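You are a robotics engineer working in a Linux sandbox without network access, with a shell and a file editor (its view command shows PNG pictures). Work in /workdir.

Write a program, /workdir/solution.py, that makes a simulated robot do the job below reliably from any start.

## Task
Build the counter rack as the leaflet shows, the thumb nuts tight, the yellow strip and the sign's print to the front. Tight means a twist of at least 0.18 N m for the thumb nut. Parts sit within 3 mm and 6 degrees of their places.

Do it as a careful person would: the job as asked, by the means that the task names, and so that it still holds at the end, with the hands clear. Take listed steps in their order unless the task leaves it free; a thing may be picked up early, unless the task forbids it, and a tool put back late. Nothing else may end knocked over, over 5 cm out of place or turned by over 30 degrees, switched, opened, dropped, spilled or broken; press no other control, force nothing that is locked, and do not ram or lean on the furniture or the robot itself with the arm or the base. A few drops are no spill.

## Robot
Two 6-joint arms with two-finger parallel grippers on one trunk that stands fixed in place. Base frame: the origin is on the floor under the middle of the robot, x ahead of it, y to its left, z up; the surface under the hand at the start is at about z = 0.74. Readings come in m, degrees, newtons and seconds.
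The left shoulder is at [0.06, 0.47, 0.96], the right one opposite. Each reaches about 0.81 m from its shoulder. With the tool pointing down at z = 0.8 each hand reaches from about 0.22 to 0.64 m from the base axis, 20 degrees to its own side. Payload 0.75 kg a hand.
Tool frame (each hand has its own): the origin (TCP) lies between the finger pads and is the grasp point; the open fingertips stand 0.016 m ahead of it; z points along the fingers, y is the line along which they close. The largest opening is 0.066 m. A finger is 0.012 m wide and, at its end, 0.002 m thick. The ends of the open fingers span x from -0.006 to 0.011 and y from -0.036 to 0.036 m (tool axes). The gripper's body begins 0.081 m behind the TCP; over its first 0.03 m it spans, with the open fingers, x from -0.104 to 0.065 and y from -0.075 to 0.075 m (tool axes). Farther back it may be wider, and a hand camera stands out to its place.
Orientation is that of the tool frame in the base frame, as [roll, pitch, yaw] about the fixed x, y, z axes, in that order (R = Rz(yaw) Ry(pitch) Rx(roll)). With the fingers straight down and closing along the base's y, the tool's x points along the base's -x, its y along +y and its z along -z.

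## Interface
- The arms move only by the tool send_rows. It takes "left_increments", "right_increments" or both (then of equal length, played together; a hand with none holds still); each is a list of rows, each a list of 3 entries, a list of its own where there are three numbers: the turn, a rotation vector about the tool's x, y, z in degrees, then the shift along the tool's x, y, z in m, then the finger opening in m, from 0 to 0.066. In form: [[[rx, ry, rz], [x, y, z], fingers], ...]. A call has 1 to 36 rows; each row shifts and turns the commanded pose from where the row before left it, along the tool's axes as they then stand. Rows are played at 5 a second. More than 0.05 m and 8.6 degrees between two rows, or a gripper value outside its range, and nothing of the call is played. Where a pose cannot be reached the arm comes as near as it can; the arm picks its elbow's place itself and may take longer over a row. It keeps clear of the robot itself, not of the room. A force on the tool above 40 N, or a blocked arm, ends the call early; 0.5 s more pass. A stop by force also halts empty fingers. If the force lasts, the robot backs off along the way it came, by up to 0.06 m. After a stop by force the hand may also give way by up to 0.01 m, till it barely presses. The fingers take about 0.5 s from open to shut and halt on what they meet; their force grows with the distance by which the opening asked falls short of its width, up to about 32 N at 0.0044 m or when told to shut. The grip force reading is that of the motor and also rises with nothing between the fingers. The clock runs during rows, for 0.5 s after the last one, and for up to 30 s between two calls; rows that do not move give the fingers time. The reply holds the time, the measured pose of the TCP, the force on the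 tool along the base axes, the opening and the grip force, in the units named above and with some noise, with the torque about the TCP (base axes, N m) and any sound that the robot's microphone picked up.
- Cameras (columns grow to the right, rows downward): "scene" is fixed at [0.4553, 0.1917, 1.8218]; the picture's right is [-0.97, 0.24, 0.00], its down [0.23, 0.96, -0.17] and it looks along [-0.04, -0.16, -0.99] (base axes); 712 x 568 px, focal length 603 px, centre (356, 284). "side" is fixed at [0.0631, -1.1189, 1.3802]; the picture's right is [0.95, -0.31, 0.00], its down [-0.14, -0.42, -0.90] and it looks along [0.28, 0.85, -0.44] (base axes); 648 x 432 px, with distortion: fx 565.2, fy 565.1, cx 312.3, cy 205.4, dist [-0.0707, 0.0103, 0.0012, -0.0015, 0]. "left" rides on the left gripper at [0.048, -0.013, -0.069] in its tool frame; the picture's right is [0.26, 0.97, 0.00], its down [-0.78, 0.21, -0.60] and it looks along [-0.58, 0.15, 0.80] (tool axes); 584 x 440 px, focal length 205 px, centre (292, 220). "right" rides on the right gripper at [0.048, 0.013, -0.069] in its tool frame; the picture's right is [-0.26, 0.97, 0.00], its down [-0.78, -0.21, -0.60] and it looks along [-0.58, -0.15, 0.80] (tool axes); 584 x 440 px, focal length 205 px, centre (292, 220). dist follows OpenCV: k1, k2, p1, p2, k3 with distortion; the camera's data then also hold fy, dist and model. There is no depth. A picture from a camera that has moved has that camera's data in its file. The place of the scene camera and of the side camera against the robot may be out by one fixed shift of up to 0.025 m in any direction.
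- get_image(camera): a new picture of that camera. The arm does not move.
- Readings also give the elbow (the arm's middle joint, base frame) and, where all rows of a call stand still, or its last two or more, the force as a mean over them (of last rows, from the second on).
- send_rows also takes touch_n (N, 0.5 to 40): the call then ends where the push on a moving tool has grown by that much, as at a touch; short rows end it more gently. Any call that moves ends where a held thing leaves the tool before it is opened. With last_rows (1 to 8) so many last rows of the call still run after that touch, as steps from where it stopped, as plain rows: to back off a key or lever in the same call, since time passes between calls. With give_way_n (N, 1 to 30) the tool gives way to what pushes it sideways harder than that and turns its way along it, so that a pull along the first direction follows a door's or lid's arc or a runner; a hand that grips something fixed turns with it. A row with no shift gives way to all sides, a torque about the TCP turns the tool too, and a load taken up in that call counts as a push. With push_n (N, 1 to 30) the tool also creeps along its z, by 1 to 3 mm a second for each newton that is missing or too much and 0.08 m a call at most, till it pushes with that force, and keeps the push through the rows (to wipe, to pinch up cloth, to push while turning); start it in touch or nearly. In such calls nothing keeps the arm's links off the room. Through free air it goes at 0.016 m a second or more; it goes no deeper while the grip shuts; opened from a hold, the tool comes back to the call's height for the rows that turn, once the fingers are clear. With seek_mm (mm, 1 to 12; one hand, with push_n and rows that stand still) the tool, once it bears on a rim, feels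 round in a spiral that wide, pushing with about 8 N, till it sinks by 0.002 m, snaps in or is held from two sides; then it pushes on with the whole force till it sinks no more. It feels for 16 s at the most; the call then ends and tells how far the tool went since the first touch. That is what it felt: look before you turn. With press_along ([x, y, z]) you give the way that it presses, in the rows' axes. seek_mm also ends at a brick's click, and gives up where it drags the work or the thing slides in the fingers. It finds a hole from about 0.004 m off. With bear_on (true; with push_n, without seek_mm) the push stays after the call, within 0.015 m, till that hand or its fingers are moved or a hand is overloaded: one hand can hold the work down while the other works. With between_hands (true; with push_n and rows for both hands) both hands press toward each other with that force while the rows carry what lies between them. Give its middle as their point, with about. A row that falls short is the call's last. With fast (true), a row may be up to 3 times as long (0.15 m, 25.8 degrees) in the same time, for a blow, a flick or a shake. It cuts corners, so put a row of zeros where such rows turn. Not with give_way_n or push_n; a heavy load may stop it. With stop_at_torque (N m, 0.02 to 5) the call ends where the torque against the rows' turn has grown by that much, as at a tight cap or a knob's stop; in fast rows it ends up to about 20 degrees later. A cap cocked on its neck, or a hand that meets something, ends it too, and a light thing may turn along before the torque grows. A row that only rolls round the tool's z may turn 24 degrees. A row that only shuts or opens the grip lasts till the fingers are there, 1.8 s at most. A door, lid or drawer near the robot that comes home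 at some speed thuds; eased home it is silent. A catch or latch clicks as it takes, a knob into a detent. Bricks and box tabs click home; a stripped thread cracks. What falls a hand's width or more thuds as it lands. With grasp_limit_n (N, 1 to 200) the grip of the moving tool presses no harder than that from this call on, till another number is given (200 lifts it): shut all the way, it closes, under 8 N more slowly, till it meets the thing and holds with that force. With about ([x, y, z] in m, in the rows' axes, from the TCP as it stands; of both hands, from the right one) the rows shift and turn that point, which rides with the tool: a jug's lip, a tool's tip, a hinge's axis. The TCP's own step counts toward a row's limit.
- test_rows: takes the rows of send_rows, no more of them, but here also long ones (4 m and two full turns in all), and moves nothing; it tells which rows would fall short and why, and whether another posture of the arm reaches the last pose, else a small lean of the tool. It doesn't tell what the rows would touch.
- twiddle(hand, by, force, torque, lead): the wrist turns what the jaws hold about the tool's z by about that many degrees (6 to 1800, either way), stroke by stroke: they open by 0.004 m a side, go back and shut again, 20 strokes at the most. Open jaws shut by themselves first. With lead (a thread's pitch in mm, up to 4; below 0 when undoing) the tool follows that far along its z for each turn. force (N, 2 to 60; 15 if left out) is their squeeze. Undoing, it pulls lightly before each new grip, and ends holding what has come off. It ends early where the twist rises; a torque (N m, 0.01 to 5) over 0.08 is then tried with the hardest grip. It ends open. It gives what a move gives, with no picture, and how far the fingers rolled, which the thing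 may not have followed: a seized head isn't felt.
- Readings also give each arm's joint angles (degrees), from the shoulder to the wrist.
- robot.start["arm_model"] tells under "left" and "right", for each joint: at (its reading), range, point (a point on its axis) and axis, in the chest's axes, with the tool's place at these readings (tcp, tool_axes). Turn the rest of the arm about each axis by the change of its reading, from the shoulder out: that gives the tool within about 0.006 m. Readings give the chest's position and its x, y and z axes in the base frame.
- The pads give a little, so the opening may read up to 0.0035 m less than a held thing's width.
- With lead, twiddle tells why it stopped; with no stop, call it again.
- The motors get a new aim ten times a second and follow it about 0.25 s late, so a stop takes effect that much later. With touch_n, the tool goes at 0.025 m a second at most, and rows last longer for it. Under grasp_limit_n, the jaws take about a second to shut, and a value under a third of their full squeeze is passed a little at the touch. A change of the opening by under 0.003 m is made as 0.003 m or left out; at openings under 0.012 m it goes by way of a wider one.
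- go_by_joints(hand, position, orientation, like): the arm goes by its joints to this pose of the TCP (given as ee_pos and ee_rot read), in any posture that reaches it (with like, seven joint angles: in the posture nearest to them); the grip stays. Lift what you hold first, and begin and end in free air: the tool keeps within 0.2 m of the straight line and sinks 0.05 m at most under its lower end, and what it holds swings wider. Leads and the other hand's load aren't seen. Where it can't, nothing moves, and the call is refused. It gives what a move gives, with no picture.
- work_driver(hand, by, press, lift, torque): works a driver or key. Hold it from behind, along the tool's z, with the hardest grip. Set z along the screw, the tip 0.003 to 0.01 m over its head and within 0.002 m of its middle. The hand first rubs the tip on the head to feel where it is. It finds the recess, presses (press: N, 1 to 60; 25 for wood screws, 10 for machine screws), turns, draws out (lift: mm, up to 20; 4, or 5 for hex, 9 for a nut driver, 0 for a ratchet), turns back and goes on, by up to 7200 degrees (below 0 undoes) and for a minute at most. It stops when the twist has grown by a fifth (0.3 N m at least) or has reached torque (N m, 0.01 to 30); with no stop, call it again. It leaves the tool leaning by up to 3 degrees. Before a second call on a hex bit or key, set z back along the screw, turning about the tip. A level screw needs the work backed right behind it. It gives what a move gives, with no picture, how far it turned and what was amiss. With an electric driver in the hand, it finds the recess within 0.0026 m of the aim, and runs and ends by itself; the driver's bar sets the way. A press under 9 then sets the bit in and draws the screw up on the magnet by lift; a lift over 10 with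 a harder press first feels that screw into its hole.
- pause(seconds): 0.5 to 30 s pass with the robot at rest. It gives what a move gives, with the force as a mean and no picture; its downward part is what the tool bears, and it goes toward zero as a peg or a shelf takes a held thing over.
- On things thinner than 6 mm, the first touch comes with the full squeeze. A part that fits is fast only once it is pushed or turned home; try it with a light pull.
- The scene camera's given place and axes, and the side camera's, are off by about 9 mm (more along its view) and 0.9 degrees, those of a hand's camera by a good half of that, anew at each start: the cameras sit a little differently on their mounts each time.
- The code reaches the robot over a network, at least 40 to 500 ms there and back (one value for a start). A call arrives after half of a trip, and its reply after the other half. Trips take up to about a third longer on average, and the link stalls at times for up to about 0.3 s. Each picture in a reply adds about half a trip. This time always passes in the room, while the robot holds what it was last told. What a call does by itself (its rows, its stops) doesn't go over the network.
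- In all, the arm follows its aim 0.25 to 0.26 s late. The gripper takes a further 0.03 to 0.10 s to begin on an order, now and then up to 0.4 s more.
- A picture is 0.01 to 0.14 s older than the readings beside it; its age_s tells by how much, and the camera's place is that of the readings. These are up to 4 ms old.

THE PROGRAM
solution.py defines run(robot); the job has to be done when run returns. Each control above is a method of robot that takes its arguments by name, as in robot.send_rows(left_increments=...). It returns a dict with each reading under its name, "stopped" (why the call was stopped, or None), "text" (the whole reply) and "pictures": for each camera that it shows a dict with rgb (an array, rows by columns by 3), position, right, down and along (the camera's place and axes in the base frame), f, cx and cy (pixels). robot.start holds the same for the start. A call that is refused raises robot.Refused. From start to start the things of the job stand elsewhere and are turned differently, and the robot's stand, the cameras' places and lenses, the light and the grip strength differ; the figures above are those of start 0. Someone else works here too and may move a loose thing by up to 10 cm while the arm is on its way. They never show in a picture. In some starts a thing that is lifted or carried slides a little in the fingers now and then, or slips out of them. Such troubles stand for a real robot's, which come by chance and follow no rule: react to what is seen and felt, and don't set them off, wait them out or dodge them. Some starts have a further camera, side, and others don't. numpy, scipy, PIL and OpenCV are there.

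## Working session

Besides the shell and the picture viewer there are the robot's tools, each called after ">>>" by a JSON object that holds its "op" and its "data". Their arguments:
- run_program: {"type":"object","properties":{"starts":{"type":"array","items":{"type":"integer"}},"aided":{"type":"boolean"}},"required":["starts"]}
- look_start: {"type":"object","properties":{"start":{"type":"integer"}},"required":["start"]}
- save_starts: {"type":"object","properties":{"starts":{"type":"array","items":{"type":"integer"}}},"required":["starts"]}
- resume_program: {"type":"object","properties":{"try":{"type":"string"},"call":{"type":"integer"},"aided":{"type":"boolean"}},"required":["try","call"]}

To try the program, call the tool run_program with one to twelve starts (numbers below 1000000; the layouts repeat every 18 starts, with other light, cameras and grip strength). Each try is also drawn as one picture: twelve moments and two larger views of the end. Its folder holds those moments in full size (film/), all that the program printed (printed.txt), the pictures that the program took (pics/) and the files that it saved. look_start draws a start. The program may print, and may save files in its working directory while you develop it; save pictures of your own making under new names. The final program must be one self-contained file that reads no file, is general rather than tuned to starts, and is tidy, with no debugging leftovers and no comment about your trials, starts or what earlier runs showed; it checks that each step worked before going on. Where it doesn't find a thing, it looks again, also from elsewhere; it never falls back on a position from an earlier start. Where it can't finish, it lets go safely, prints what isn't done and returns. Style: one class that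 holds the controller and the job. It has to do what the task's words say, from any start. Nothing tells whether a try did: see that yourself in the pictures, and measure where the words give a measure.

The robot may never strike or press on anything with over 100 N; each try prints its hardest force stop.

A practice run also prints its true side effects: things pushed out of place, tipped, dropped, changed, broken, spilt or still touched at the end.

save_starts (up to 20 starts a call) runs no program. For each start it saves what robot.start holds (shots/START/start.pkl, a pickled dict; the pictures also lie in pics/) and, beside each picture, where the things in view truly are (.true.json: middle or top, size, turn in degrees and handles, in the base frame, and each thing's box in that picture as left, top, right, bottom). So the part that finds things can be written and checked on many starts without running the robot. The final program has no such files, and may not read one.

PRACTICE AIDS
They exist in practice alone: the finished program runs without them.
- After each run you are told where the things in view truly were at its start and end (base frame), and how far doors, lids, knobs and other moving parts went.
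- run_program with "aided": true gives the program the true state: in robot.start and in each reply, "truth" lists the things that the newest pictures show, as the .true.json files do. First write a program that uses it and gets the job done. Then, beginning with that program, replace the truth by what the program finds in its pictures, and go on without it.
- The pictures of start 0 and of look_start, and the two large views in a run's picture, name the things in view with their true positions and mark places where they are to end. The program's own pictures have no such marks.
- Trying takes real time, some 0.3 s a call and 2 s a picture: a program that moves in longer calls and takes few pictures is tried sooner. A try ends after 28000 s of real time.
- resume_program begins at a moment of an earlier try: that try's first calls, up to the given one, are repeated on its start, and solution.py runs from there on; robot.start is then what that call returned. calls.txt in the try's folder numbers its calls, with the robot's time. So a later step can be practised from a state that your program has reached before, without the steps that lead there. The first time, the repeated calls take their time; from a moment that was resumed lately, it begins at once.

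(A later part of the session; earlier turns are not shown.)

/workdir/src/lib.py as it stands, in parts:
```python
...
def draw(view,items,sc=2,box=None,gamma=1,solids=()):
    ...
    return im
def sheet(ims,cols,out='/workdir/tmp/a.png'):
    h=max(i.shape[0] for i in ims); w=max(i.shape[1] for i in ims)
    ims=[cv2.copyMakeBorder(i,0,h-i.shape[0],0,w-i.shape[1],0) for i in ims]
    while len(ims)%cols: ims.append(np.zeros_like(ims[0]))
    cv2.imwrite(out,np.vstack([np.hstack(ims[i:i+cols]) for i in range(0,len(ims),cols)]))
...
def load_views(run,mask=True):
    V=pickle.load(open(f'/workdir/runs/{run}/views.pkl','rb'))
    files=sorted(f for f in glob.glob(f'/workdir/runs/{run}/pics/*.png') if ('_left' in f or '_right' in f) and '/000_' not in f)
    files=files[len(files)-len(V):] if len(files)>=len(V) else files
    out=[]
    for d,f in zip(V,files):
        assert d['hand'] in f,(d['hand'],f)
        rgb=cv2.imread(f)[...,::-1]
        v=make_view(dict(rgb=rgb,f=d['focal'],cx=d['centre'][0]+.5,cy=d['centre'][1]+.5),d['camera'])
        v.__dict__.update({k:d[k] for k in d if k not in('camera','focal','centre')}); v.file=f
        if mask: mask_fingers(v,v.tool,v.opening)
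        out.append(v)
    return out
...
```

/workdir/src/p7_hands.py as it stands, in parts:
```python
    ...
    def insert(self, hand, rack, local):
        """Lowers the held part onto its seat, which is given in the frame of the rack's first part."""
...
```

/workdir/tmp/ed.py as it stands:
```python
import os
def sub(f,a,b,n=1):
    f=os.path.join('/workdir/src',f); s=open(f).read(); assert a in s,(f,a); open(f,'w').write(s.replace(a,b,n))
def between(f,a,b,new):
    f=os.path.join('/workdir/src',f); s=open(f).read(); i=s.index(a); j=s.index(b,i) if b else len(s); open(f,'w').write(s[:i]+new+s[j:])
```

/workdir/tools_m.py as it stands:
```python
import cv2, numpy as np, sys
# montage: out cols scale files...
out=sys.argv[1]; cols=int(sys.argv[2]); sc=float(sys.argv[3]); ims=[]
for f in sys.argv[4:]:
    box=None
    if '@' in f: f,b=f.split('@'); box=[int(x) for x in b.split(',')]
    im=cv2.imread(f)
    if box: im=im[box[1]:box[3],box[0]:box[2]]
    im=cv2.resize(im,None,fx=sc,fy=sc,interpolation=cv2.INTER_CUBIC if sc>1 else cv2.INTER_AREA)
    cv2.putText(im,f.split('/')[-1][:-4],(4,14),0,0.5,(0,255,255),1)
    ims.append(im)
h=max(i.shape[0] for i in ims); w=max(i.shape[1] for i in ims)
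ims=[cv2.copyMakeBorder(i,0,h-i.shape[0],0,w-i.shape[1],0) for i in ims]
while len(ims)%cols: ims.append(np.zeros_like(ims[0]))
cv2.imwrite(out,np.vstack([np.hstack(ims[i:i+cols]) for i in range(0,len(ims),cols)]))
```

```bash
cd /workdir/runs/025_start14; cut -c1-210 log.txt | head -150
```

```text
[0] ===== the top pan t 0 cpu 1
[2]   fit left pan 395 0.8 strain 0.4 [ 0.2 -0.7  0.1 -0.1  0.1  0.1] sd [0.2 0.1 0.1]
[2]   fit left pan 325 0.67 strain 0.3 [-0.1  0.6  0.3 -0.1 -0.1  0.1] sd [0.2 0.1 0.1]
[2] PICK pan left cost 0.5 lean 0 1 [ -3.  18. 135.   0.  27.  84.] [-60.  20.  93.  -1.  67.  29.] to [0.3511 0.0973 0.8804]
[4]   fit left pan 211 0.62 strain 1.9 [ 0.2 -0.8 -0.1 -0.6  0.3 -0.1] sd [0.3 0.1 0.2]
[7] settle left True 2 [-0.2 -1.2 -0.1] -> [-0.  -0.4  0.7] [0.1 0.  0.2]
[11]   fit left pan 58 0.69 strain 1.6 [ 3.9 -0.3 -3.8 -0.8 -0.5  0.2] sd [1.9 0.2 0.5]
[11]   held [-3.7 -0.   2.6  0.8 -0.6 -0.1] open 0.0028 [([0.418, 0.464, 0.795], -87.0, 3, [0.779, 0.811])]
[13]   fit right base+ 413 0.72 strain 1.5 [ 2.2  9.1 -1.1  1.5 -0.2 -1.3] sd [0.2 0.2 0.2]
[13] WATCHER True [ 0.0117 -0.2437  0.0941] 63
[15]   fit left pan 63 0.75 strain 0.7 [ 0.7  0.4 -0.5  0.   0.2  0.1] sd [1.5 0.2 0.4]
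[15]   fit left base+ 33 0.89 strain 0.8 [-0.1  3.1  0.2  0.1 -0.   0.3] sd [4.5 0.3 2.2]
[16]   fit right base+ 223 0.59 strain 1.0 [ 0.7  0.3  0.5 -0.  -0.1 -0.1] sd [0.3 0.2 0.3]
[16]   fit right pan 232 0.83 strain 3.0 [-6.4  0.9  1.9 -1.6  0.2  0.5] sd [0.8 0.3 0.3]
[20] settle left True 3 [-1.6  2.4 -7.8] -> [-0.2  0.   0.3] [ 0.   0.1 -0.1]
[21]   fit left pan 60 0.71 strain 1.2 [ 1.6  0.1 -0.6  1.  -0.1 -0.2] sd [1.5 0.2 0.4]
[21]   fit left base+ 41 0.98 strain 1.6 [-4.1  0.1 -0.2  0.   0.2  0.1] sd [0.5 0.3 2.1]
[22]   fit right base+ 129 0.67 strain 0.3 [-0.   0.2  0.  -0.  -0.   0. ] sd [0.3 0.3 0.5]
[22]   fit right pan 222 0.71 strain 2.9 [-3.6 -1.1  0.7 -0.9  0.3  0. ] sd [0.6 0.2 0.2]
[22] miss pan [ 1.5 -1.4 19.6 -0.1  0.1 -0.4] TRUE (array([  0.,   0., 171.]), 'tilt', 0, 'yaw', 0, [0.899, 0.922])
[24] settle left True 1 [ 0.7  0.6 -0.5] -> [ 0.8 -0.1 -0.7] [ 0.2  0.1 -0.2]
[25]   fit left pan 63 0.77 strain 1.3 [ 1.8  0.4 -0.6  0.9 -0.4 -0.1] sd [1.5 0.2 0.4]
[25]   fit left base+ 43 0.96 strain 0.5 [-0.  -0.5 -0.4  0.1 -0.   0.1] sd [0.5 0.3 2.1]
[26]   fit right base+ 140 0.72 strain 0.3 [-0.2 -0.2 -0.1 -0.1  0.  -0. ] sd [0.3 0.3 0.5]
[26]   fit right pan 243 0.76 strain 3.0 [-4.1 -0.2 -0.6 -0.9  0.4  0.5] sd [0.4 0.2 0.2]
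[26] miss pan [-2.3  1.6 17.4 -0.2  0.2  0.1] TRUE (array([ -1.9,   3. , 169. ]), 'tilt', 0, 'yaw', 0, [0.898, 0.921])
[27] settle left True 0 [ 0.4 -0.3 -0.2] -> [ 0.4 -0.3 -0.2] [ 0.2  0.1 -0.2]
[28]   fit left pan 62 0.72 strain 1.8 [ 3.1  0.6 -0.9  0.9 -0.5 -0.1] sd [1.6 0.2 0.4]
[28]   fit left base+ 41 0.93 strain 0.4 [-0.5 -0.2 -0.1  0.1  0.   0.1] sd [0.5 0.3 2.1]
[29]   fit right base+ 143 0.74 strain 0.2 [ 0.1 -0.  -0.   0.  -0.  -0. ] sd [0.3 0.3 0.5]
[29]   fit right pan 236 0.77 strain 2.4 [-2.9 -0.8  1.5 -0.8  0.4  0.2] sd [0.3 0.2 0.2]
[29] miss pan [ 0.8  0.4 19.6  0.   0.1 -0.2] TRUE (array([  1.,   1., 171.]), 'tilt', 0, 'yaw', 0, [0.9, 0.923])
[32] settle left True 2 [-0.8 -1.6  0.6] -> [ 0.3  0.2 -0.3] [0.2 0.1 0.2]
[33]   fit left pan 65 0.76 strain 1.1 [ 1.9  0.1 -0.6  0.8 -0.4 -0.4] sd [1.6 0.2 0.4]
[33]   fit left base+ 44 0.98 strain 0.3 [-0.7  0.1 -0.1  0.   0.   0.1] sd [0.5 0.3 2.1]
[34]   fit right base+ 139 0.7 strain 0.3 [ 0.2  0.1 -0.3  0.  -0.   0. ] sd [0.3 0.3 0.5]
[34]   fit right pan 245 0.78 strain 2.8 [-3.2 -0.7 -0.2 -0.9  0.6  0.6] sd [0.3 0.2 0.1]
[34] miss pan [-0.9 -0.4 18.  -0.2  0.4  0.3] TRUE (array([ -1.,   1., 170.]), 'tilt', 0, 'yaw', 0, [0.898, 0.922])
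[37]   fit left pan 63 0.74 strain 0.8 [ 1.3  0.3 -0.1  0.9 -0.4 -0.3] sd [1.6 0.2 0.4]
[37]   fit left base+ 39 0.93 strain 0.4 [-0.7 -0.4 -0.2  0.   0.   0.1] sd [0.5 0.3 2.1]
[38]   fit right base+ 134 0.69 strain 1.0 [ 0.2  0.4  0.3  0.1  0.1 -0.2] sd [0.4 0.3 0.5]
[38]   fit right pan 234 0.71 strain 1.4 [-2.1 -0.3  0.2 -0.2  0.1  0.3] sd [0.4 0.2 0.2]
[38] miss pan [-0.3 -0.1 -0.1  0.6 -0.2 -0.1] TRUE (array([  0.,   1., 153.]), 'tilt', 1, 'yaw', 0, [0.881, 0.904])
[42]   fit right base+ 128 0.65 strain 0.5 [-0.2 -0.3  0.1 -0.   0.   0.1] sd [0.4 0.3 0.5]
[42]   fit right pan 294 0.7 strain 0.6 [ 0.1 -0.   0.4 -0.6  0.3 -0. ] sd [0.3 0.1 0.1]
[42] miss pan [-0.2 -0.3  0.2  0.   0.1 -0.1] TRUE (array([  0.,   1., 152.]), 'tilt', 0, 'yaw', 0, [0.881, 0.903])
[42] CHECKPOINT thetoppan
[42] ===== nut 1 t 574.7 cpu 15
[42] PICK nut right cost 0.6 lean 5 5 [43. 43. 79. -4. 54. 45.] [66. 49. 40. -3. 87. 36.] to [0.3045 0.0542 0.8829]
[45]   fit right nut 20 0.74 strain 0.8 [-0.9  0.8 -1.1 -0.  -0.   0. ] sd [0.5 0.2 0.9]
[48] settle right True 2 [-1.  -0.5 -2.4] -> [-0.2  0.3 -1.1] [ 0.4  0.1 -0. ]
[52]   fit right nut 22 0.92 strain 1.4 [ 0.2 -0.2  1.9 -1.2  0.3  0.1] sd [0.3 0.2 0.6]
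[52]   held [-0.1 -0.5 -2.1 -1.  -0.4 -0. ] open 0.0264 [([0.449, -0.123, 0.785], 90.0, 1, [0.769, 0.801])]
[54]   fit right nut 20 0.83 strain 0.4 [ 0.3  0.1  0.2 -0.2 -0.5  0. ] sd [0.3 0.2 0.6]
[64] nut examined True [2, -3, -3] tilt 0 [([0.303, 0.058, 0.899], 120.0, 0, [0.884, 0.915])]
[64] PICK nut left cost 0.1 lean 0 0 [-59.  28.  78.   0.  74. -59.] [-39.  19.  90.  -0.  71.  21.] to [0.3988 0.1918 0.8906]
[66]   fit left nut 27 0.96 strain 1.0 [-1.9 -0.1  1.3 -0.  -0.   0. ] sd [0.5 0.2 1. ]
[68] settle left True 1 [-0.8 -0.9  0.1] -> [-0.4  0.7 -0.9] [ 0.1 -0.   0.2]
[72]   fit left nut 19 0.9 strain 0.6 [-1.1  0.1 -0.5  0.4  1.1 -0. ] sd [0.4 0.3 0.9]
[72]   held [-1.4  0.1 -0.5  0.5 -1.   0.3] open 0.0264 [([0.303, 0.057, 0.914], 119.0, 0, [0.899, 0.93])]
[74]   fit left nut 20 0.87 strain 0.4 [ 0.4 -0.2  0.  -0.2 -0.5  0. ] sd [0.4 0.3 0.7]
[74]   fit left pan 83 0.54 strain 1.2 [ 1.3 -1.5 -0.4  0.1 -0.2 -1. ] sd [0.1 0.2 0.3]
[78] settle left True 3 [ 0.3  1.7 -1.4] -> [-0.4  0.2 -1. ] [-0.   0.3 -0. ]
[79]   fit left nut 14 0.67 strain 0.7 [-0.1  0.2  0.2 -0.3  0.4 -0. ] sd [0.4 0.3 0.7]
[79]   fit left pan 65 0.46 strain 1.9 [-0.6  0.7 -1.8  0.4  0.4  0.4] sd [0.1 0.2 0.3]
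[79] miss nut [-0.3  0.6  8.7  0.8  0.1 -0.4] TRUE (array([-94.2,  46.7, 176. ]), 'tilt', 1, 'yaw', 148, [0.9, 0.931])
[81]   fit left nut 15 0.71 strain 0.5 [ 0.1  0.1  0.4  0.   0.2 -0. ] sd [0.4 0.3 0.7]
[81]   fit left pan 61 0.49 strain 1.6 [0.4 0.9 0.5 0.4 0.3 0.2] sd [0.1 0.2 0.3]
[81] miss nut [-2.6 -0.6  1.2  1.1  1.1 -0.4] TRUE (array([-93.1,  49.6, 169. ]), 'tilt', 0, 'yaw', 148, [0.894, 0.925])
[82]   regrip z [-0.0008  0.0014  0.032 ] F [7.0, -5.9, 17.0] T 0.07 (array([-93.1,  49.6, 169. ]), 'tilt', 0, 'yaw', 148, [0.894, 0.925])
[83] FAULT the fingers don't hold the nut ['fit_nut', 'tighten', 'regrip', 'regrip', 'check_grip']
[89] SURVEY edge 0.28 leaflet [0.7   0.124] [('base', [1, -3, 0, 0]), ('pan', [-1, -4, -1, 0]), ('post board', [0.488, -0.158, 0.752]), ('sign board', [0.58, 0.402, 0.757]), ('nut', [-5, -3, -1]), ('nut', [-4, 
[93] nut examined True [1, -2, -2] tilt 87 [([0.402, 0.177, 0.897], 40.0, 79, [0.876, 0.919])]
[93] PICK nut left cost 2.8 lean 23 20 [-35.  11. 110. -18.  41.  43.] [-56.  18.  98.  -2.  44.   5.] to [0.3256 0.0681 0.8966]
[95]   fit left nut 27 0.64 strain 1.5 [-0.6  0.   1.8 -2.7  0.  -0.1] sd [0.8 0.2 0.6]
[97] settle left True 1 [ 0.3  1.1 -0.3] -> [ 0.5 -0.2 -0.9] [ 0.3 -0.2 -0.1]
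[101]   fit left nut 6 0.4 strain 0.7 [-0.1 -0.4 -0.8  0.3  0.3  0.4] sd [1.2 0.5 1.6]
[101]   fit left nut 15 0.83 strain 1.4 [ 3.4  0.4  5.  -2.2  0.2 -2.9] sd [2.3 1.1 1.7]
[101]   held [-6.1 -0.1 -1.6  4.  -0.1  1.4] open 0.0194 [([0.403, 0.172, 0.912], 29.0, 86, [0.893, 0.932])]
[103]   fit left nut 15 0.83 strain 0.6 [-0.1 -0.3  0.2  0.  -0.6 -0.1] sd [0.7 0.4 0.6]
[112] nut examined True [3, -2, -4] tilt 82 [([0.331, 0.059, 0.897], 51.0, 79, [0.876, 0.918])]
[112] PICK nut right cost 3.6 lean 42 40 [49. 43. 66. 45. 65. 90.] [63. 27. 89. -5. 24.  7.] to [0.3333 0.0549 0.883 ]
[115]   fit right nut 33 0.85 strain 1.4 [-0.3 -0.2 -4.3 -0.9  0.  -0.1] sd [0.9 0.2 0.5]
[117] settle right True 1 [-0.8 -1.2 -2.9] -> [ 0.4 -0.1 -2. ] [-0.  -0.2  0. ]
[121]   fit right nut 12 0.39 strain 1.4 [ 2.3  0.4 -2.1  0.8 -2.1 -0.6] sd [0.9 0.3 0.5]
[121]   fit right nut 16 0.44 strain 2.5 [  2.9   0.5  -4.   -3.8 -13.9   2.6] sd [1.1 0.3 0.3]
[121]   held [-2.1 -2.6  6.6 -4.4 13.8  0.7] open 0.026 [([0.333, 0.061, 0.917], 52.0, 80, [0.896, 0.937])]
[123]   fit right nut 13 0.37 strain 0.6 [-0.7  0.1  0.3  0.2  1.1 -0.1] sd [0.9 0.3 0.4]
[123]   fit right nut 27 0.9 strain 3.6 [ 3.6 -1.5  4.7  1.5 16.1  0.2] sd [0.6 0.2 0.3]
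[133] nut examined True [2, -3, -3] tilt 0 [([0.334, 0.058, 0.899], -144.0, 0, [0.884, 0.915])]
[133] PICK nut left cost 0.1 lean 0 0 [-56.  31.  73.   0.  76.   4.] [-39.  20.  90.  -0.  71.  21.] to [0.3994 0.1909 0.89  ]
[135]   fit left nut 25 0.89 strain 0.8 [-2.3 -0.2  0.7 -0.   0.   0. ] sd [0.4 0.4 1. ]
[137] settle left True 1 [-1.4  0.3 -1.2] -> [ 0.2  0.1 -0.1] [ 0.  -0.2  0. ]
[141]   fit left nut 21 0.91 strain 0.4 [-0.6 -0.1  0.4  0.1 -0.3  0. ] sd [0.4 0.3 0.8]
[141]   held [-0.2  0.1 -0.2  0.2  0.5  0. ] open 0.0262 [([0.333, 0.057, 0.914], -144.0, 0, [0.898, 0.929])]
[143]   fit left nut 19 0.9 strain 0.5 [ 0.3 -0.1  0.3 -0.4  0.4 -0. ] sd [0.3 0.3 0.6]
[143]   fit left pan 82 0.53 strain 0.7 [ 0.6 -0.6  0.2 -0.   0.1  0.7] sd [0.1 0.3 0.4]
[145] settle left True 1 [ 1.2  0.3 -0.7] -> [ 0.4  0.7 -0.1] [ 0.1 -0.2 -0.1]
[146]   fit left nut 14 0.67 strain 0.5 [ 0.1 -0.2  0.1 -0.6 -0.4 -0. ] sd [0.4 0.3 0.7]
[146]   fit left pan 62 0.48 strain 1.8 [-0.1  0.7 -2.1  0.3  0.5  0.2] sd [0.1 0.3 0.3]
[146] miss nut [ 0.4 -0.4  9.9  0.3  0.3 -0.3] TRUE (array([-95.4,  48.4, 177. ]), 'tilt', 0, 'yaw', -55, [0.901, 0.932])
[148]   fit left nut 17 0.81 strain 0.9 [ 0.3  0.1  0.9  0.4 -0.2  0. ] sd [0.4 0.3 0.7]
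[148]   fit left pan 58 0.46 strain 1.0 [ 0.   0.5 -0.9  0.1  0.2  0.4] sd [0.1 0.2 0.3]
[148] miss nut [-0.   0.   0.2  0.8  0.3 -0.5] TRUE (array([-94.3,  49.3, 165. ]), 'tilt', 0, 'yaw', -55, [0.89, 0.921])
[149]   regrip z [ 0.0003 -0.0006  0.0317] F [3.3, -2.0, 7.5] T 0.04 (array([-94.3,  49.3, 165. ]), 'tilt', 0, 'yaw', -55, [0.89, 0.921])
[152]   regrip z [0.0003 0.0013 0.0319] F [1.4, -1.3, 11.2] T 0.05 (array([-96.2,  46.7, 165. ]), 'tilt', 0, 'yaw', 7, [0.889, 0.92])
[155]   regrip z [0.0005 0.0016 0.0323] F [-3.5, 2.7, 9.5] T 0.04 (array([-95.4,  48.4, 164. ]), 'tilt', 0, 'yaw', 66, [0.888, 0.919])
[158]   regrip z [0.0002 0.0012 0.0331] F [1.8, -1.0, 11.9] T 0.08 (array([-95.4,  48.4, 163. ]), 'tilt', 0, 'yaw', 127, [0.887, 0.919])
[161]   regrip z [0.0006 0.0014 0.0334] F [0.2, -0.6, 13.3] T 0.02 (array([-95.4,  48.4, 162. ]), 'tilt', 0, 'yaw', -173, [0.887, 0.918])
[164]   regrip z [0.0003 0.0014 0.0339] F [2.2, -2.3, 15.4] T 0.08 (array([-96.2,  46.7, 161. ]), 'tilt', 0, 'yaw', -111, [0.886, 0.917])
[167]   regrip z [0.0005 0.0014 0.0344] F [1.1, -0.6, 14.4] T 0.13 (array([-96.2,  46.7, 160. ]), 'tilt', 0, 'yaw', -50, [0.885, 0.916])
[170]   regrip z [0.0005 0.0013 0.0349] F [5.5, -5.6, 19.0] T 0.14 (array([-97.2,  46.7, 160. ]), 'tilt', 0, 'yaw', 10, [0.884, 0.915])
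[172] STOP send_rows stopped in row 10 (left hand): the torque grew by the amount asked; the commanded pose is now the measured one
[173]   regrip z [0.0002 0.0007 0.0357] F [-0.4, 0.6, 0.9] T -0.19 (array([-96.4,  46.4, 159. ]), 'tilt', 0, 'yaw', -97, [0.884, 0.915])
[175]   twist 0.24 -149.0
[176]   twist 0.26 -146.0
[177]   twist 0.37 -143.0
[180] CHECKPOINT nut1
[180] ===== nut 2 t 941.9 cpu 55
[180] PICK nut right cost 0.5 lean 5 5 [ 45.  28. 112.  -0.  35.   0.] [66. 50. 40. -4. 87. 51.] to [0.3047 0.0529 0.8794]
[182]   fit right nut 36 1.0 strain 0.5 [-0.6  0.2 -0.3  0.   0.1  0. ] sd [0.3 0.2 0.7]
[184] settle right True 1 [-1.6 -2.1 -4.7] -> [ 0.8 -0.5 -1.6] [ 0.  -0.4  0. ]
[188]   fit right nut 20 0.8 strain 1.6 [ 0.3  0.1  2.  -0.7 -1.8  0.1] sd [0.3 0.2 0.6]
[188]   held [-0.8 -0.5 -2.9 -1.   2.1 -0.1] open 0.0264 [([0.348, -0.182, 0.775], -70.0, 0, [0.759, 0.79])]
[192]   fit right nut 19 0.83 strain 0.7 [ 0.2 -0.2  0.4 -0.6  0.7  0.1] sd [0.3 0.2 0.5]
[202] nut examined True [3, -3, -5] tilt 0 [([0.304, 0.054, 0.9], -100.0, 0, [0.884, 0.915])]
[202] PICK nut left cost 0.1 lean 0 0 [-60.  29.  77.   0.  74. -45.] [-49.   8. 107.  -0.  65.  11.] to [0.3019 0.1879 0.8882]
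[204]   fit left nut 36 1.0 strain 0.6 [-1.8 -0.   0.3 -0.  -0.   0. ] sd [0.4 0.2 0.9]
[205] settle left True 0 [-0.2  0.5 -1.3] -> [-0.2  0.5 -1.3] [0.  0.2 0.1]
[209]   fit left nut 23 1.0 strain 0.7 [-0.4  0.3  0.7  0.9 -0.4  0. ] sd [0.3 0.2 0.7]
[209]   held [-1.   0.2 -1.7  0.9  0.2  0.2] open 0.0262 [([0.304, 0.053, 0.915], -100.0, 0, [0.899, 0.93])]
[211]   fit left nut 20 0.83 strain 1.2 [ 0.5 -0.4  0.6 -0.9 -1.5  0. ] sd [0.3 0.2 0.6]
[211]   fit left pan 154 0.52 strain 2.4 [ 6.   1.1  0.4  0.1 -0.5 -1.6] sd [0.1 0.2 0.2]
[216] settle left True 4 [-0.9  1.  -1. ] -> [-0.6 -0.3 -0.3] [ 0.2 -0.  -0. ]
[217]   fit left nut 20 0.83 strain 0.5 [-0.1  0.1 -0.   0.   0.8 -0. ] sd [0.3 0.2 0.6]
[217]   fit left pan 130 0.48 strain 0.7 [-0.1  0.1  0.5 -0.2 -0.1 -0. ] sd [0.1 0.2 0.2]
[217] miss nut [-0.8  0.8  8.2 -0.1  0.5  0. ] TRUE (array([-89., -47., 174.]), 'tilt', 2, 'yaw', -102, [0.898, 0.93])
[221] settle left True 3 [-1.1 -0.4  0.6] -> [ 0.1  0.3 -0.8] [-0.1 -0.1  0.2]
[222]   fit left nut 21 0.91 strain 0.3 [-0.1  0.   0.1  0.   0.6  0. ] sd [0.3 0.2 0.6]
[222]   fit left pan 148 0.55 strain 0.5 [ 0.1 -0.2  0.   0.2  0.   0. ] sd [0.1 0.2 0.2]
[222] miss nut [ 0.3 -0.3  8.3  0.1  0.8  0.2] TRUE (array([-89., -46., 174.]), 'tilt', 2, 'yaw', -102, [0.899, 0.93])
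[224]   fit left nut 20 0.83 strain 1.4 [ 0.9  0.3  0.3  0.4 -2.6 -0. ] sd [0.4 0.2 0.6]
[224]   fit left pan 132 0.51 strain 1.0 [ 0.8  0.4 -0.3 -0.  -0.3  0. ] sd [0.1 0.2 0.2]
[224] miss nut [ 0.4 -1.2  4.1 -0.1 -1.9 -0. ] TRUE (array([-88., -46., 169.]), 'tilt', 1, 'yaw', -102, [0.893, 0.925])
[226]   fit left nut 25 1.0 strain 1.1 [ 0.5 -0.2  0.4 -1.  -1.3  0. ] sd [0.3 0.2 0.5]
[226]   fit left pan 144 0.49 strain 0.7 [-1.3 -1.3 -0.7  0.1 -0.1 -0. ] sd [0.1 0.2 0.2]
[228] settle left True 1 [-0.7  0.5 -0.1] -> [0.2 0.6 0.6] [-0.1  0.1  0.2]
[229]   fit left nut 23 0.92 strain 0.5 [-0.2 -0.1 -0.3  0.1  0.4  0. ] sd [0.3 0.2 0.5]
[229]   fit left pan 134 0.51 strain 1.8 [ 2.   0.3  1.1  0.2  0.4 -0.1] sd [0.1 0.2 0.2]
[229] miss nut [2.1 0.8 7.8 0.3 0.9 0.2] TRUE (array([-90., -47., 173.]), 'tilt', 2, 'yaw', -101, [0.897, 0.93])
```

```bash
cd /workdir/runs/025_start14; sed -n '151,190p' log.txt | cut -c1-200 | grep -v "fit left nut"; python3 /workdir/tools_m.py /workdir/tmp/m.png 2 0.9 v074_pan.jpg@100,0,1100,620 v079_pan.jpg@100,0,1100,620 v211_pan.jpg@100,0,1100,620 v217_pan.jpg@100,0,1100,620
```

```text
[231] settle left True 1 [ 0.  -0.6  2. ] -> [-0.5  0.5 -1.6] [0.3 0.2 0. ]
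[232]   fit left pan 129 0.49 strain 0.7 [-1.1 -0.   0.  -0.2  0.1  0. ] sd [0.1 0.2 0.2]
[232] miss nut [-0.8  0.4  6.9  0.4 -0.7 -0. ] TRUE (array([-88., -47., 173.]), 'tilt', 1, 'yaw', -102, [0.897, 0.929])
[234]   fit left pan 137 0.54 strain 1.1 [ 1.   0.9 -0.4 -0.1 -0.3  0.1] sd [0.1 0.2 0.2]
[234] miss nut [-1.4 -1.1  3.7 -0.1 -2.4 -0.1] TRUE (array([-86., -47., 169.]), 'tilt', 3, 'yaw', -101, [0.893, 0.925])
[236]   fit left pan 154 0.53 strain 2.2 [-2.1 -3.1  1.1  0.2  0.6 -0.2] sd [0.1 0.2 0.2]
[237] settle left True 0 [ 0.4  0.5 -1.8] -> [ 0.4  0.5 -1.8] [ 0.3 -0.1 -0. ]
[238]   fit left pan 146 0.55 strain 0.5 [-0.8 -0.1  0.5 -0.  -0.1 -0. ] sd [0.2 0.1 0.1]
[238] miss nut [-0.1 -0.6  6.9 -0.7 -1.1  0. ] TRUE (array([-90., -49., 174.]), 'tilt', 2, 'yaw', -102, [0.898, 0.93])
[240]   fit left pan 110 0.43 strain 1.0 [ 1.   1.1  0.2  0.1 -0.2  0.3] sd [0.2 0.2 0.2]
[240] FAULT the nut can't be seen against the rack ['fit_nut', 'insert', 'measure']
[245] SURVEY edge 0.28 leaflet [0.7   0.124] [('base', [0, -3, 0, -1]), ('pan', [0, -2, -1, 0]), ('post board', [0.488, -0.158, 0.752]), ('sign board', [0.579, 0.402, 0.757]), ('nut', [-5, -3, -1]), (
[245] FAULT the left hand has no clear way ['fit_nut', 'fetch_nut', 'put_aside', 'set_down', 'travel']
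[248] SURVEY edge 0.28 leaflet [0.7   0.124] [('base', [0, -3, 0, -1]), ('pan', [0, -2, -1, 0]), ('post board', [0.488, -0.158, 0.752]), ('sign board', [0.579, 0.402, 0.757]), ('nut', [-5, -3, -1]), (
[248] FAULT the left hand has no clear way ['fit_nut', 'fetch_nut', 'put_aside', 'set_down', 'travel']
[251] SURVEY edge 0.28 leaflet [0.7   0.124] [('base', [0, -3, 0, -1]), ('pan', [0, -2, -1, 0]), ('post board', [0.488, -0.158, 0.752]), ('sign board', [0.579, 0.402, 0.757]), ('nut', [-5, -3, -1]), (
[251] FAULT the left hand has no clear way ['fit_nut', 'fetch_nut', 'put_aside', 'set_down', 'travel']
[254] SURVEY edge 0.28 leaflet [0.7   0.124] [('base', [0, -3, 0, -1]), ('pan', [0, -2, -1, 0]), ('post board', [0.488, -0.158, 0.752]), ('sign board', [0.579, 0.402, 0.757]), ('nut', [-5, -3, -1]), (
[254] FAULT the left hand has no clear way ['fit_nut', 'fetch_nut', 'put_aside', 'set_down', 'travel']
[254] CHECKPOINT nut2
[254] ===== clearing the hands t 1078.3 cpu 70
[254] FAULT the left hand has no clear way ['withdraw', 'put_aside', 'set_down', 'travel']
```

View /workdir/tmp/m.png

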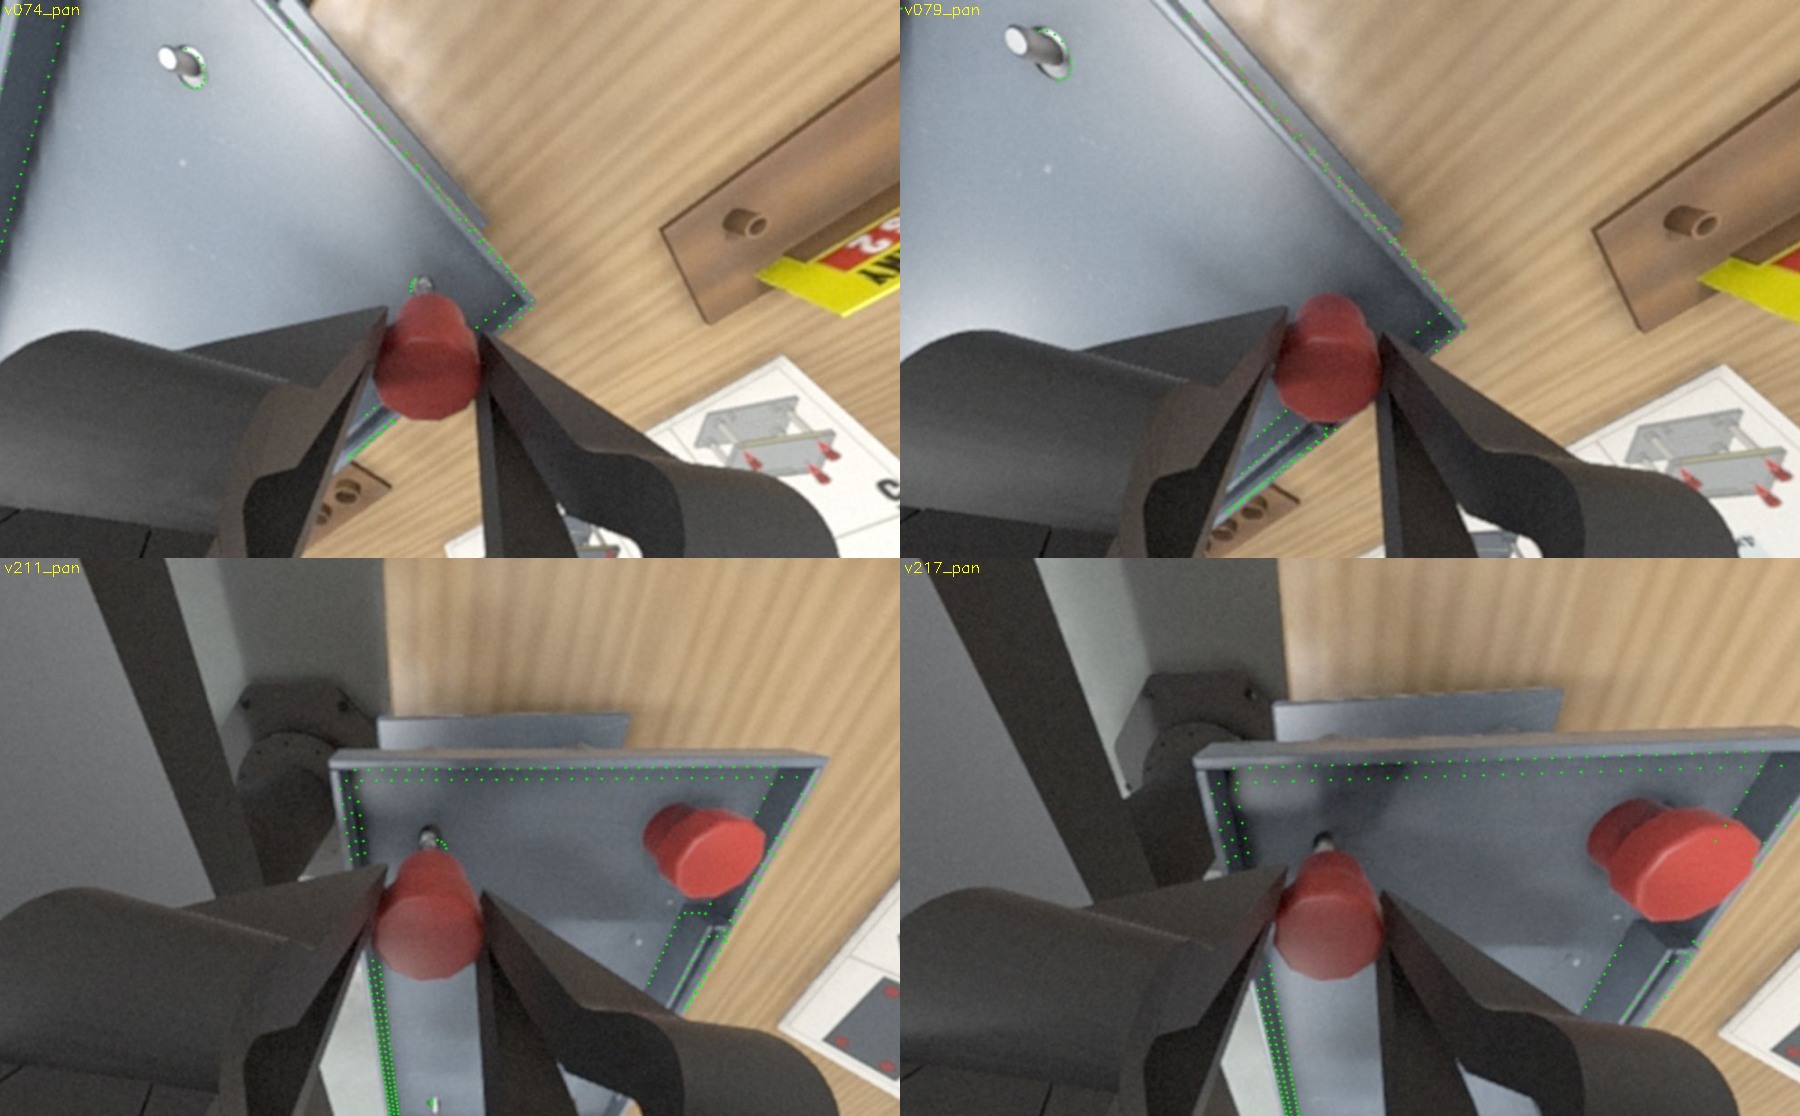

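```bash
cd /workdir/tmp; cat > t11.py <<'E'
import sys; sys.path.insert(0,'/workdir/src')
from lib import *
V={v.n:v for v in load_views('025_start14')}; print(list(V))
ims=[draw(V[n],[],5,b,.7) for n,b in ((211,(210,90,370,200)),(211,(380,90,540,260)),(74,(110,0,270,110)),(74,(230,60,390,230)))]
sheet([ims[0],ims[2],ims[1],ims[3]],2)
E
python3 t11.py
```

```text
Traceback (most recent call last):
  File "/workdir/tmp/t11.py", line 3, in <module>
    V={v.n:v for v in load_views('025_start14')}; print(list(V))
                      ~~~~~~~~~~^^^^^^^^^^^^^^^
  File "/workdir/src/lib.py", line 63, in load_views
    assert d['hand'] in f,(d['hand'],f)
           ^^^^^^^^^^^^^^
AssertionError: ('left', '/workdir/runs/025_start14/pics/305_right.png')
```

View /workdir/tmp/a.png

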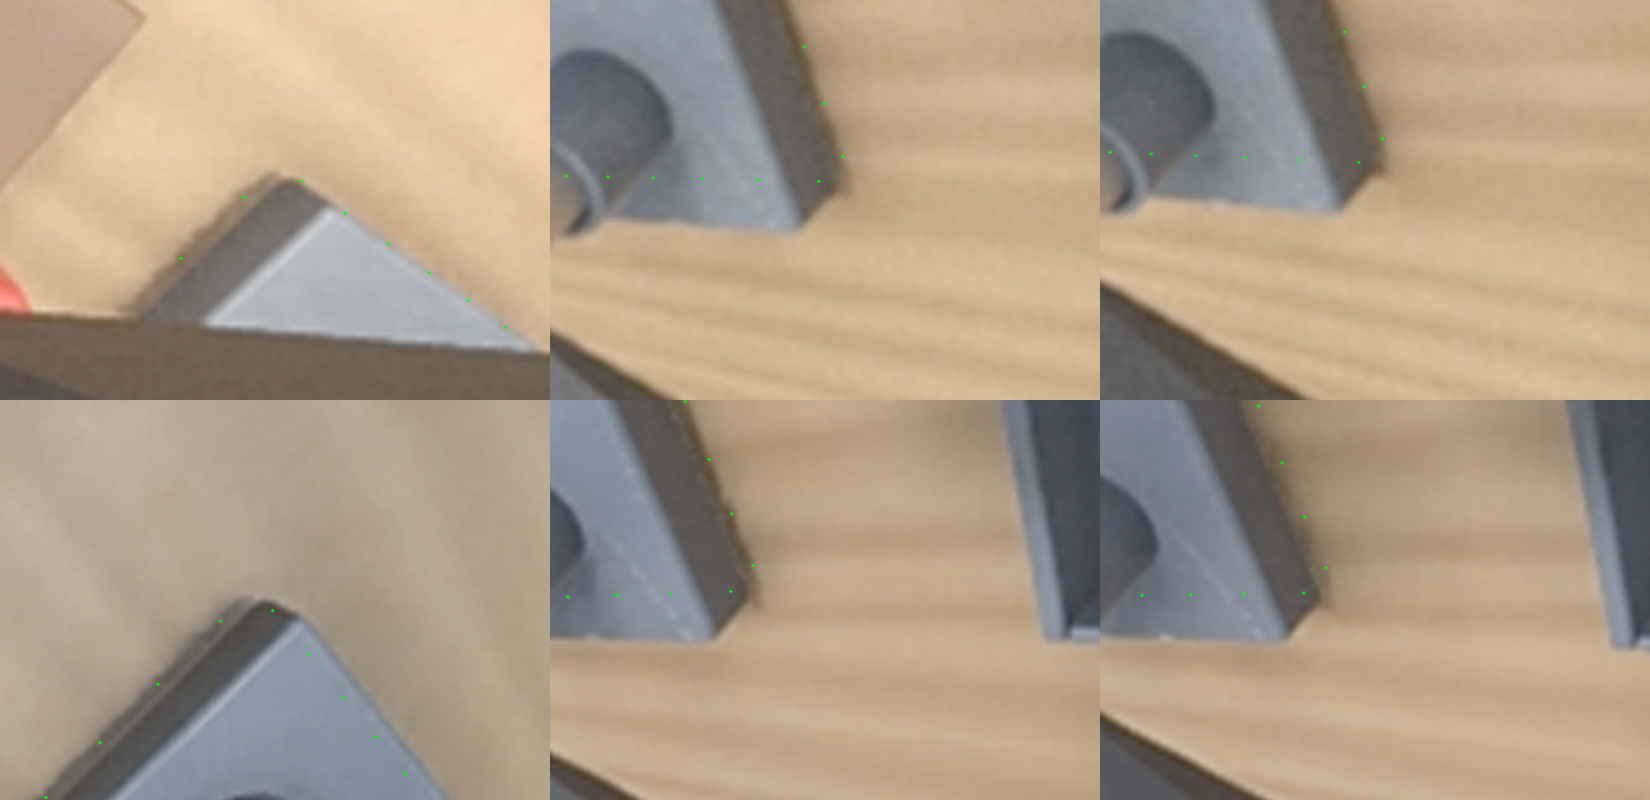

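```bash
cd /workdir/tmp; python3 - <<'E'
from ed import *
between('lib.py',"    files=sorted(f for f in glob.glob(f'/workdir/runs/{run}/pics/*.png')","        assert d['hand']","""    G=[n for n,name,kw,r in pickle.load(open(f'/workdir/runs/{run}/calls.pkl','rb')) if name=='get_image']
    files=sorted((f for f in glob.glob(f'/workdir/runs/{run}/pics/*.png') if '/000_' not in f),key=lambda f:int(f.split('/')[-1].split('_')[0]))
    files=dict(zip(G,files[len(files)-len(G):])); out=[]
    for d in V:
        f=files[d['n']]
""")
sub('lib.py',"def sheet(ims,cols,out='/workdir/tmp/a.png'):","import os\nif os.path.exists('/workdir/tmp/a.png'): os.remove('/workdir/tmp/a.png')\ndef sheet(ims,cols,out='/workdir/tmp/a.png'):")
E
python3 t11.py
```

```text
[2, 4, 11, 13, 15, 16, 21, 22, 25, 26, 28, 29, 33, 34, 37, 38, 42, 45, 52, 54, 62, 64, 66, 72, 74, 79, 81, 91, 93, 95, 101, 103, 110, 112, 115, 121, 123, 131, 133, 135, 141, 143, 146, 148, 182, 188, 192, 200, 202, 204, 209, 211, 217, 222, 224, 226, 229, 232, 234, 236, 238, 240]
```

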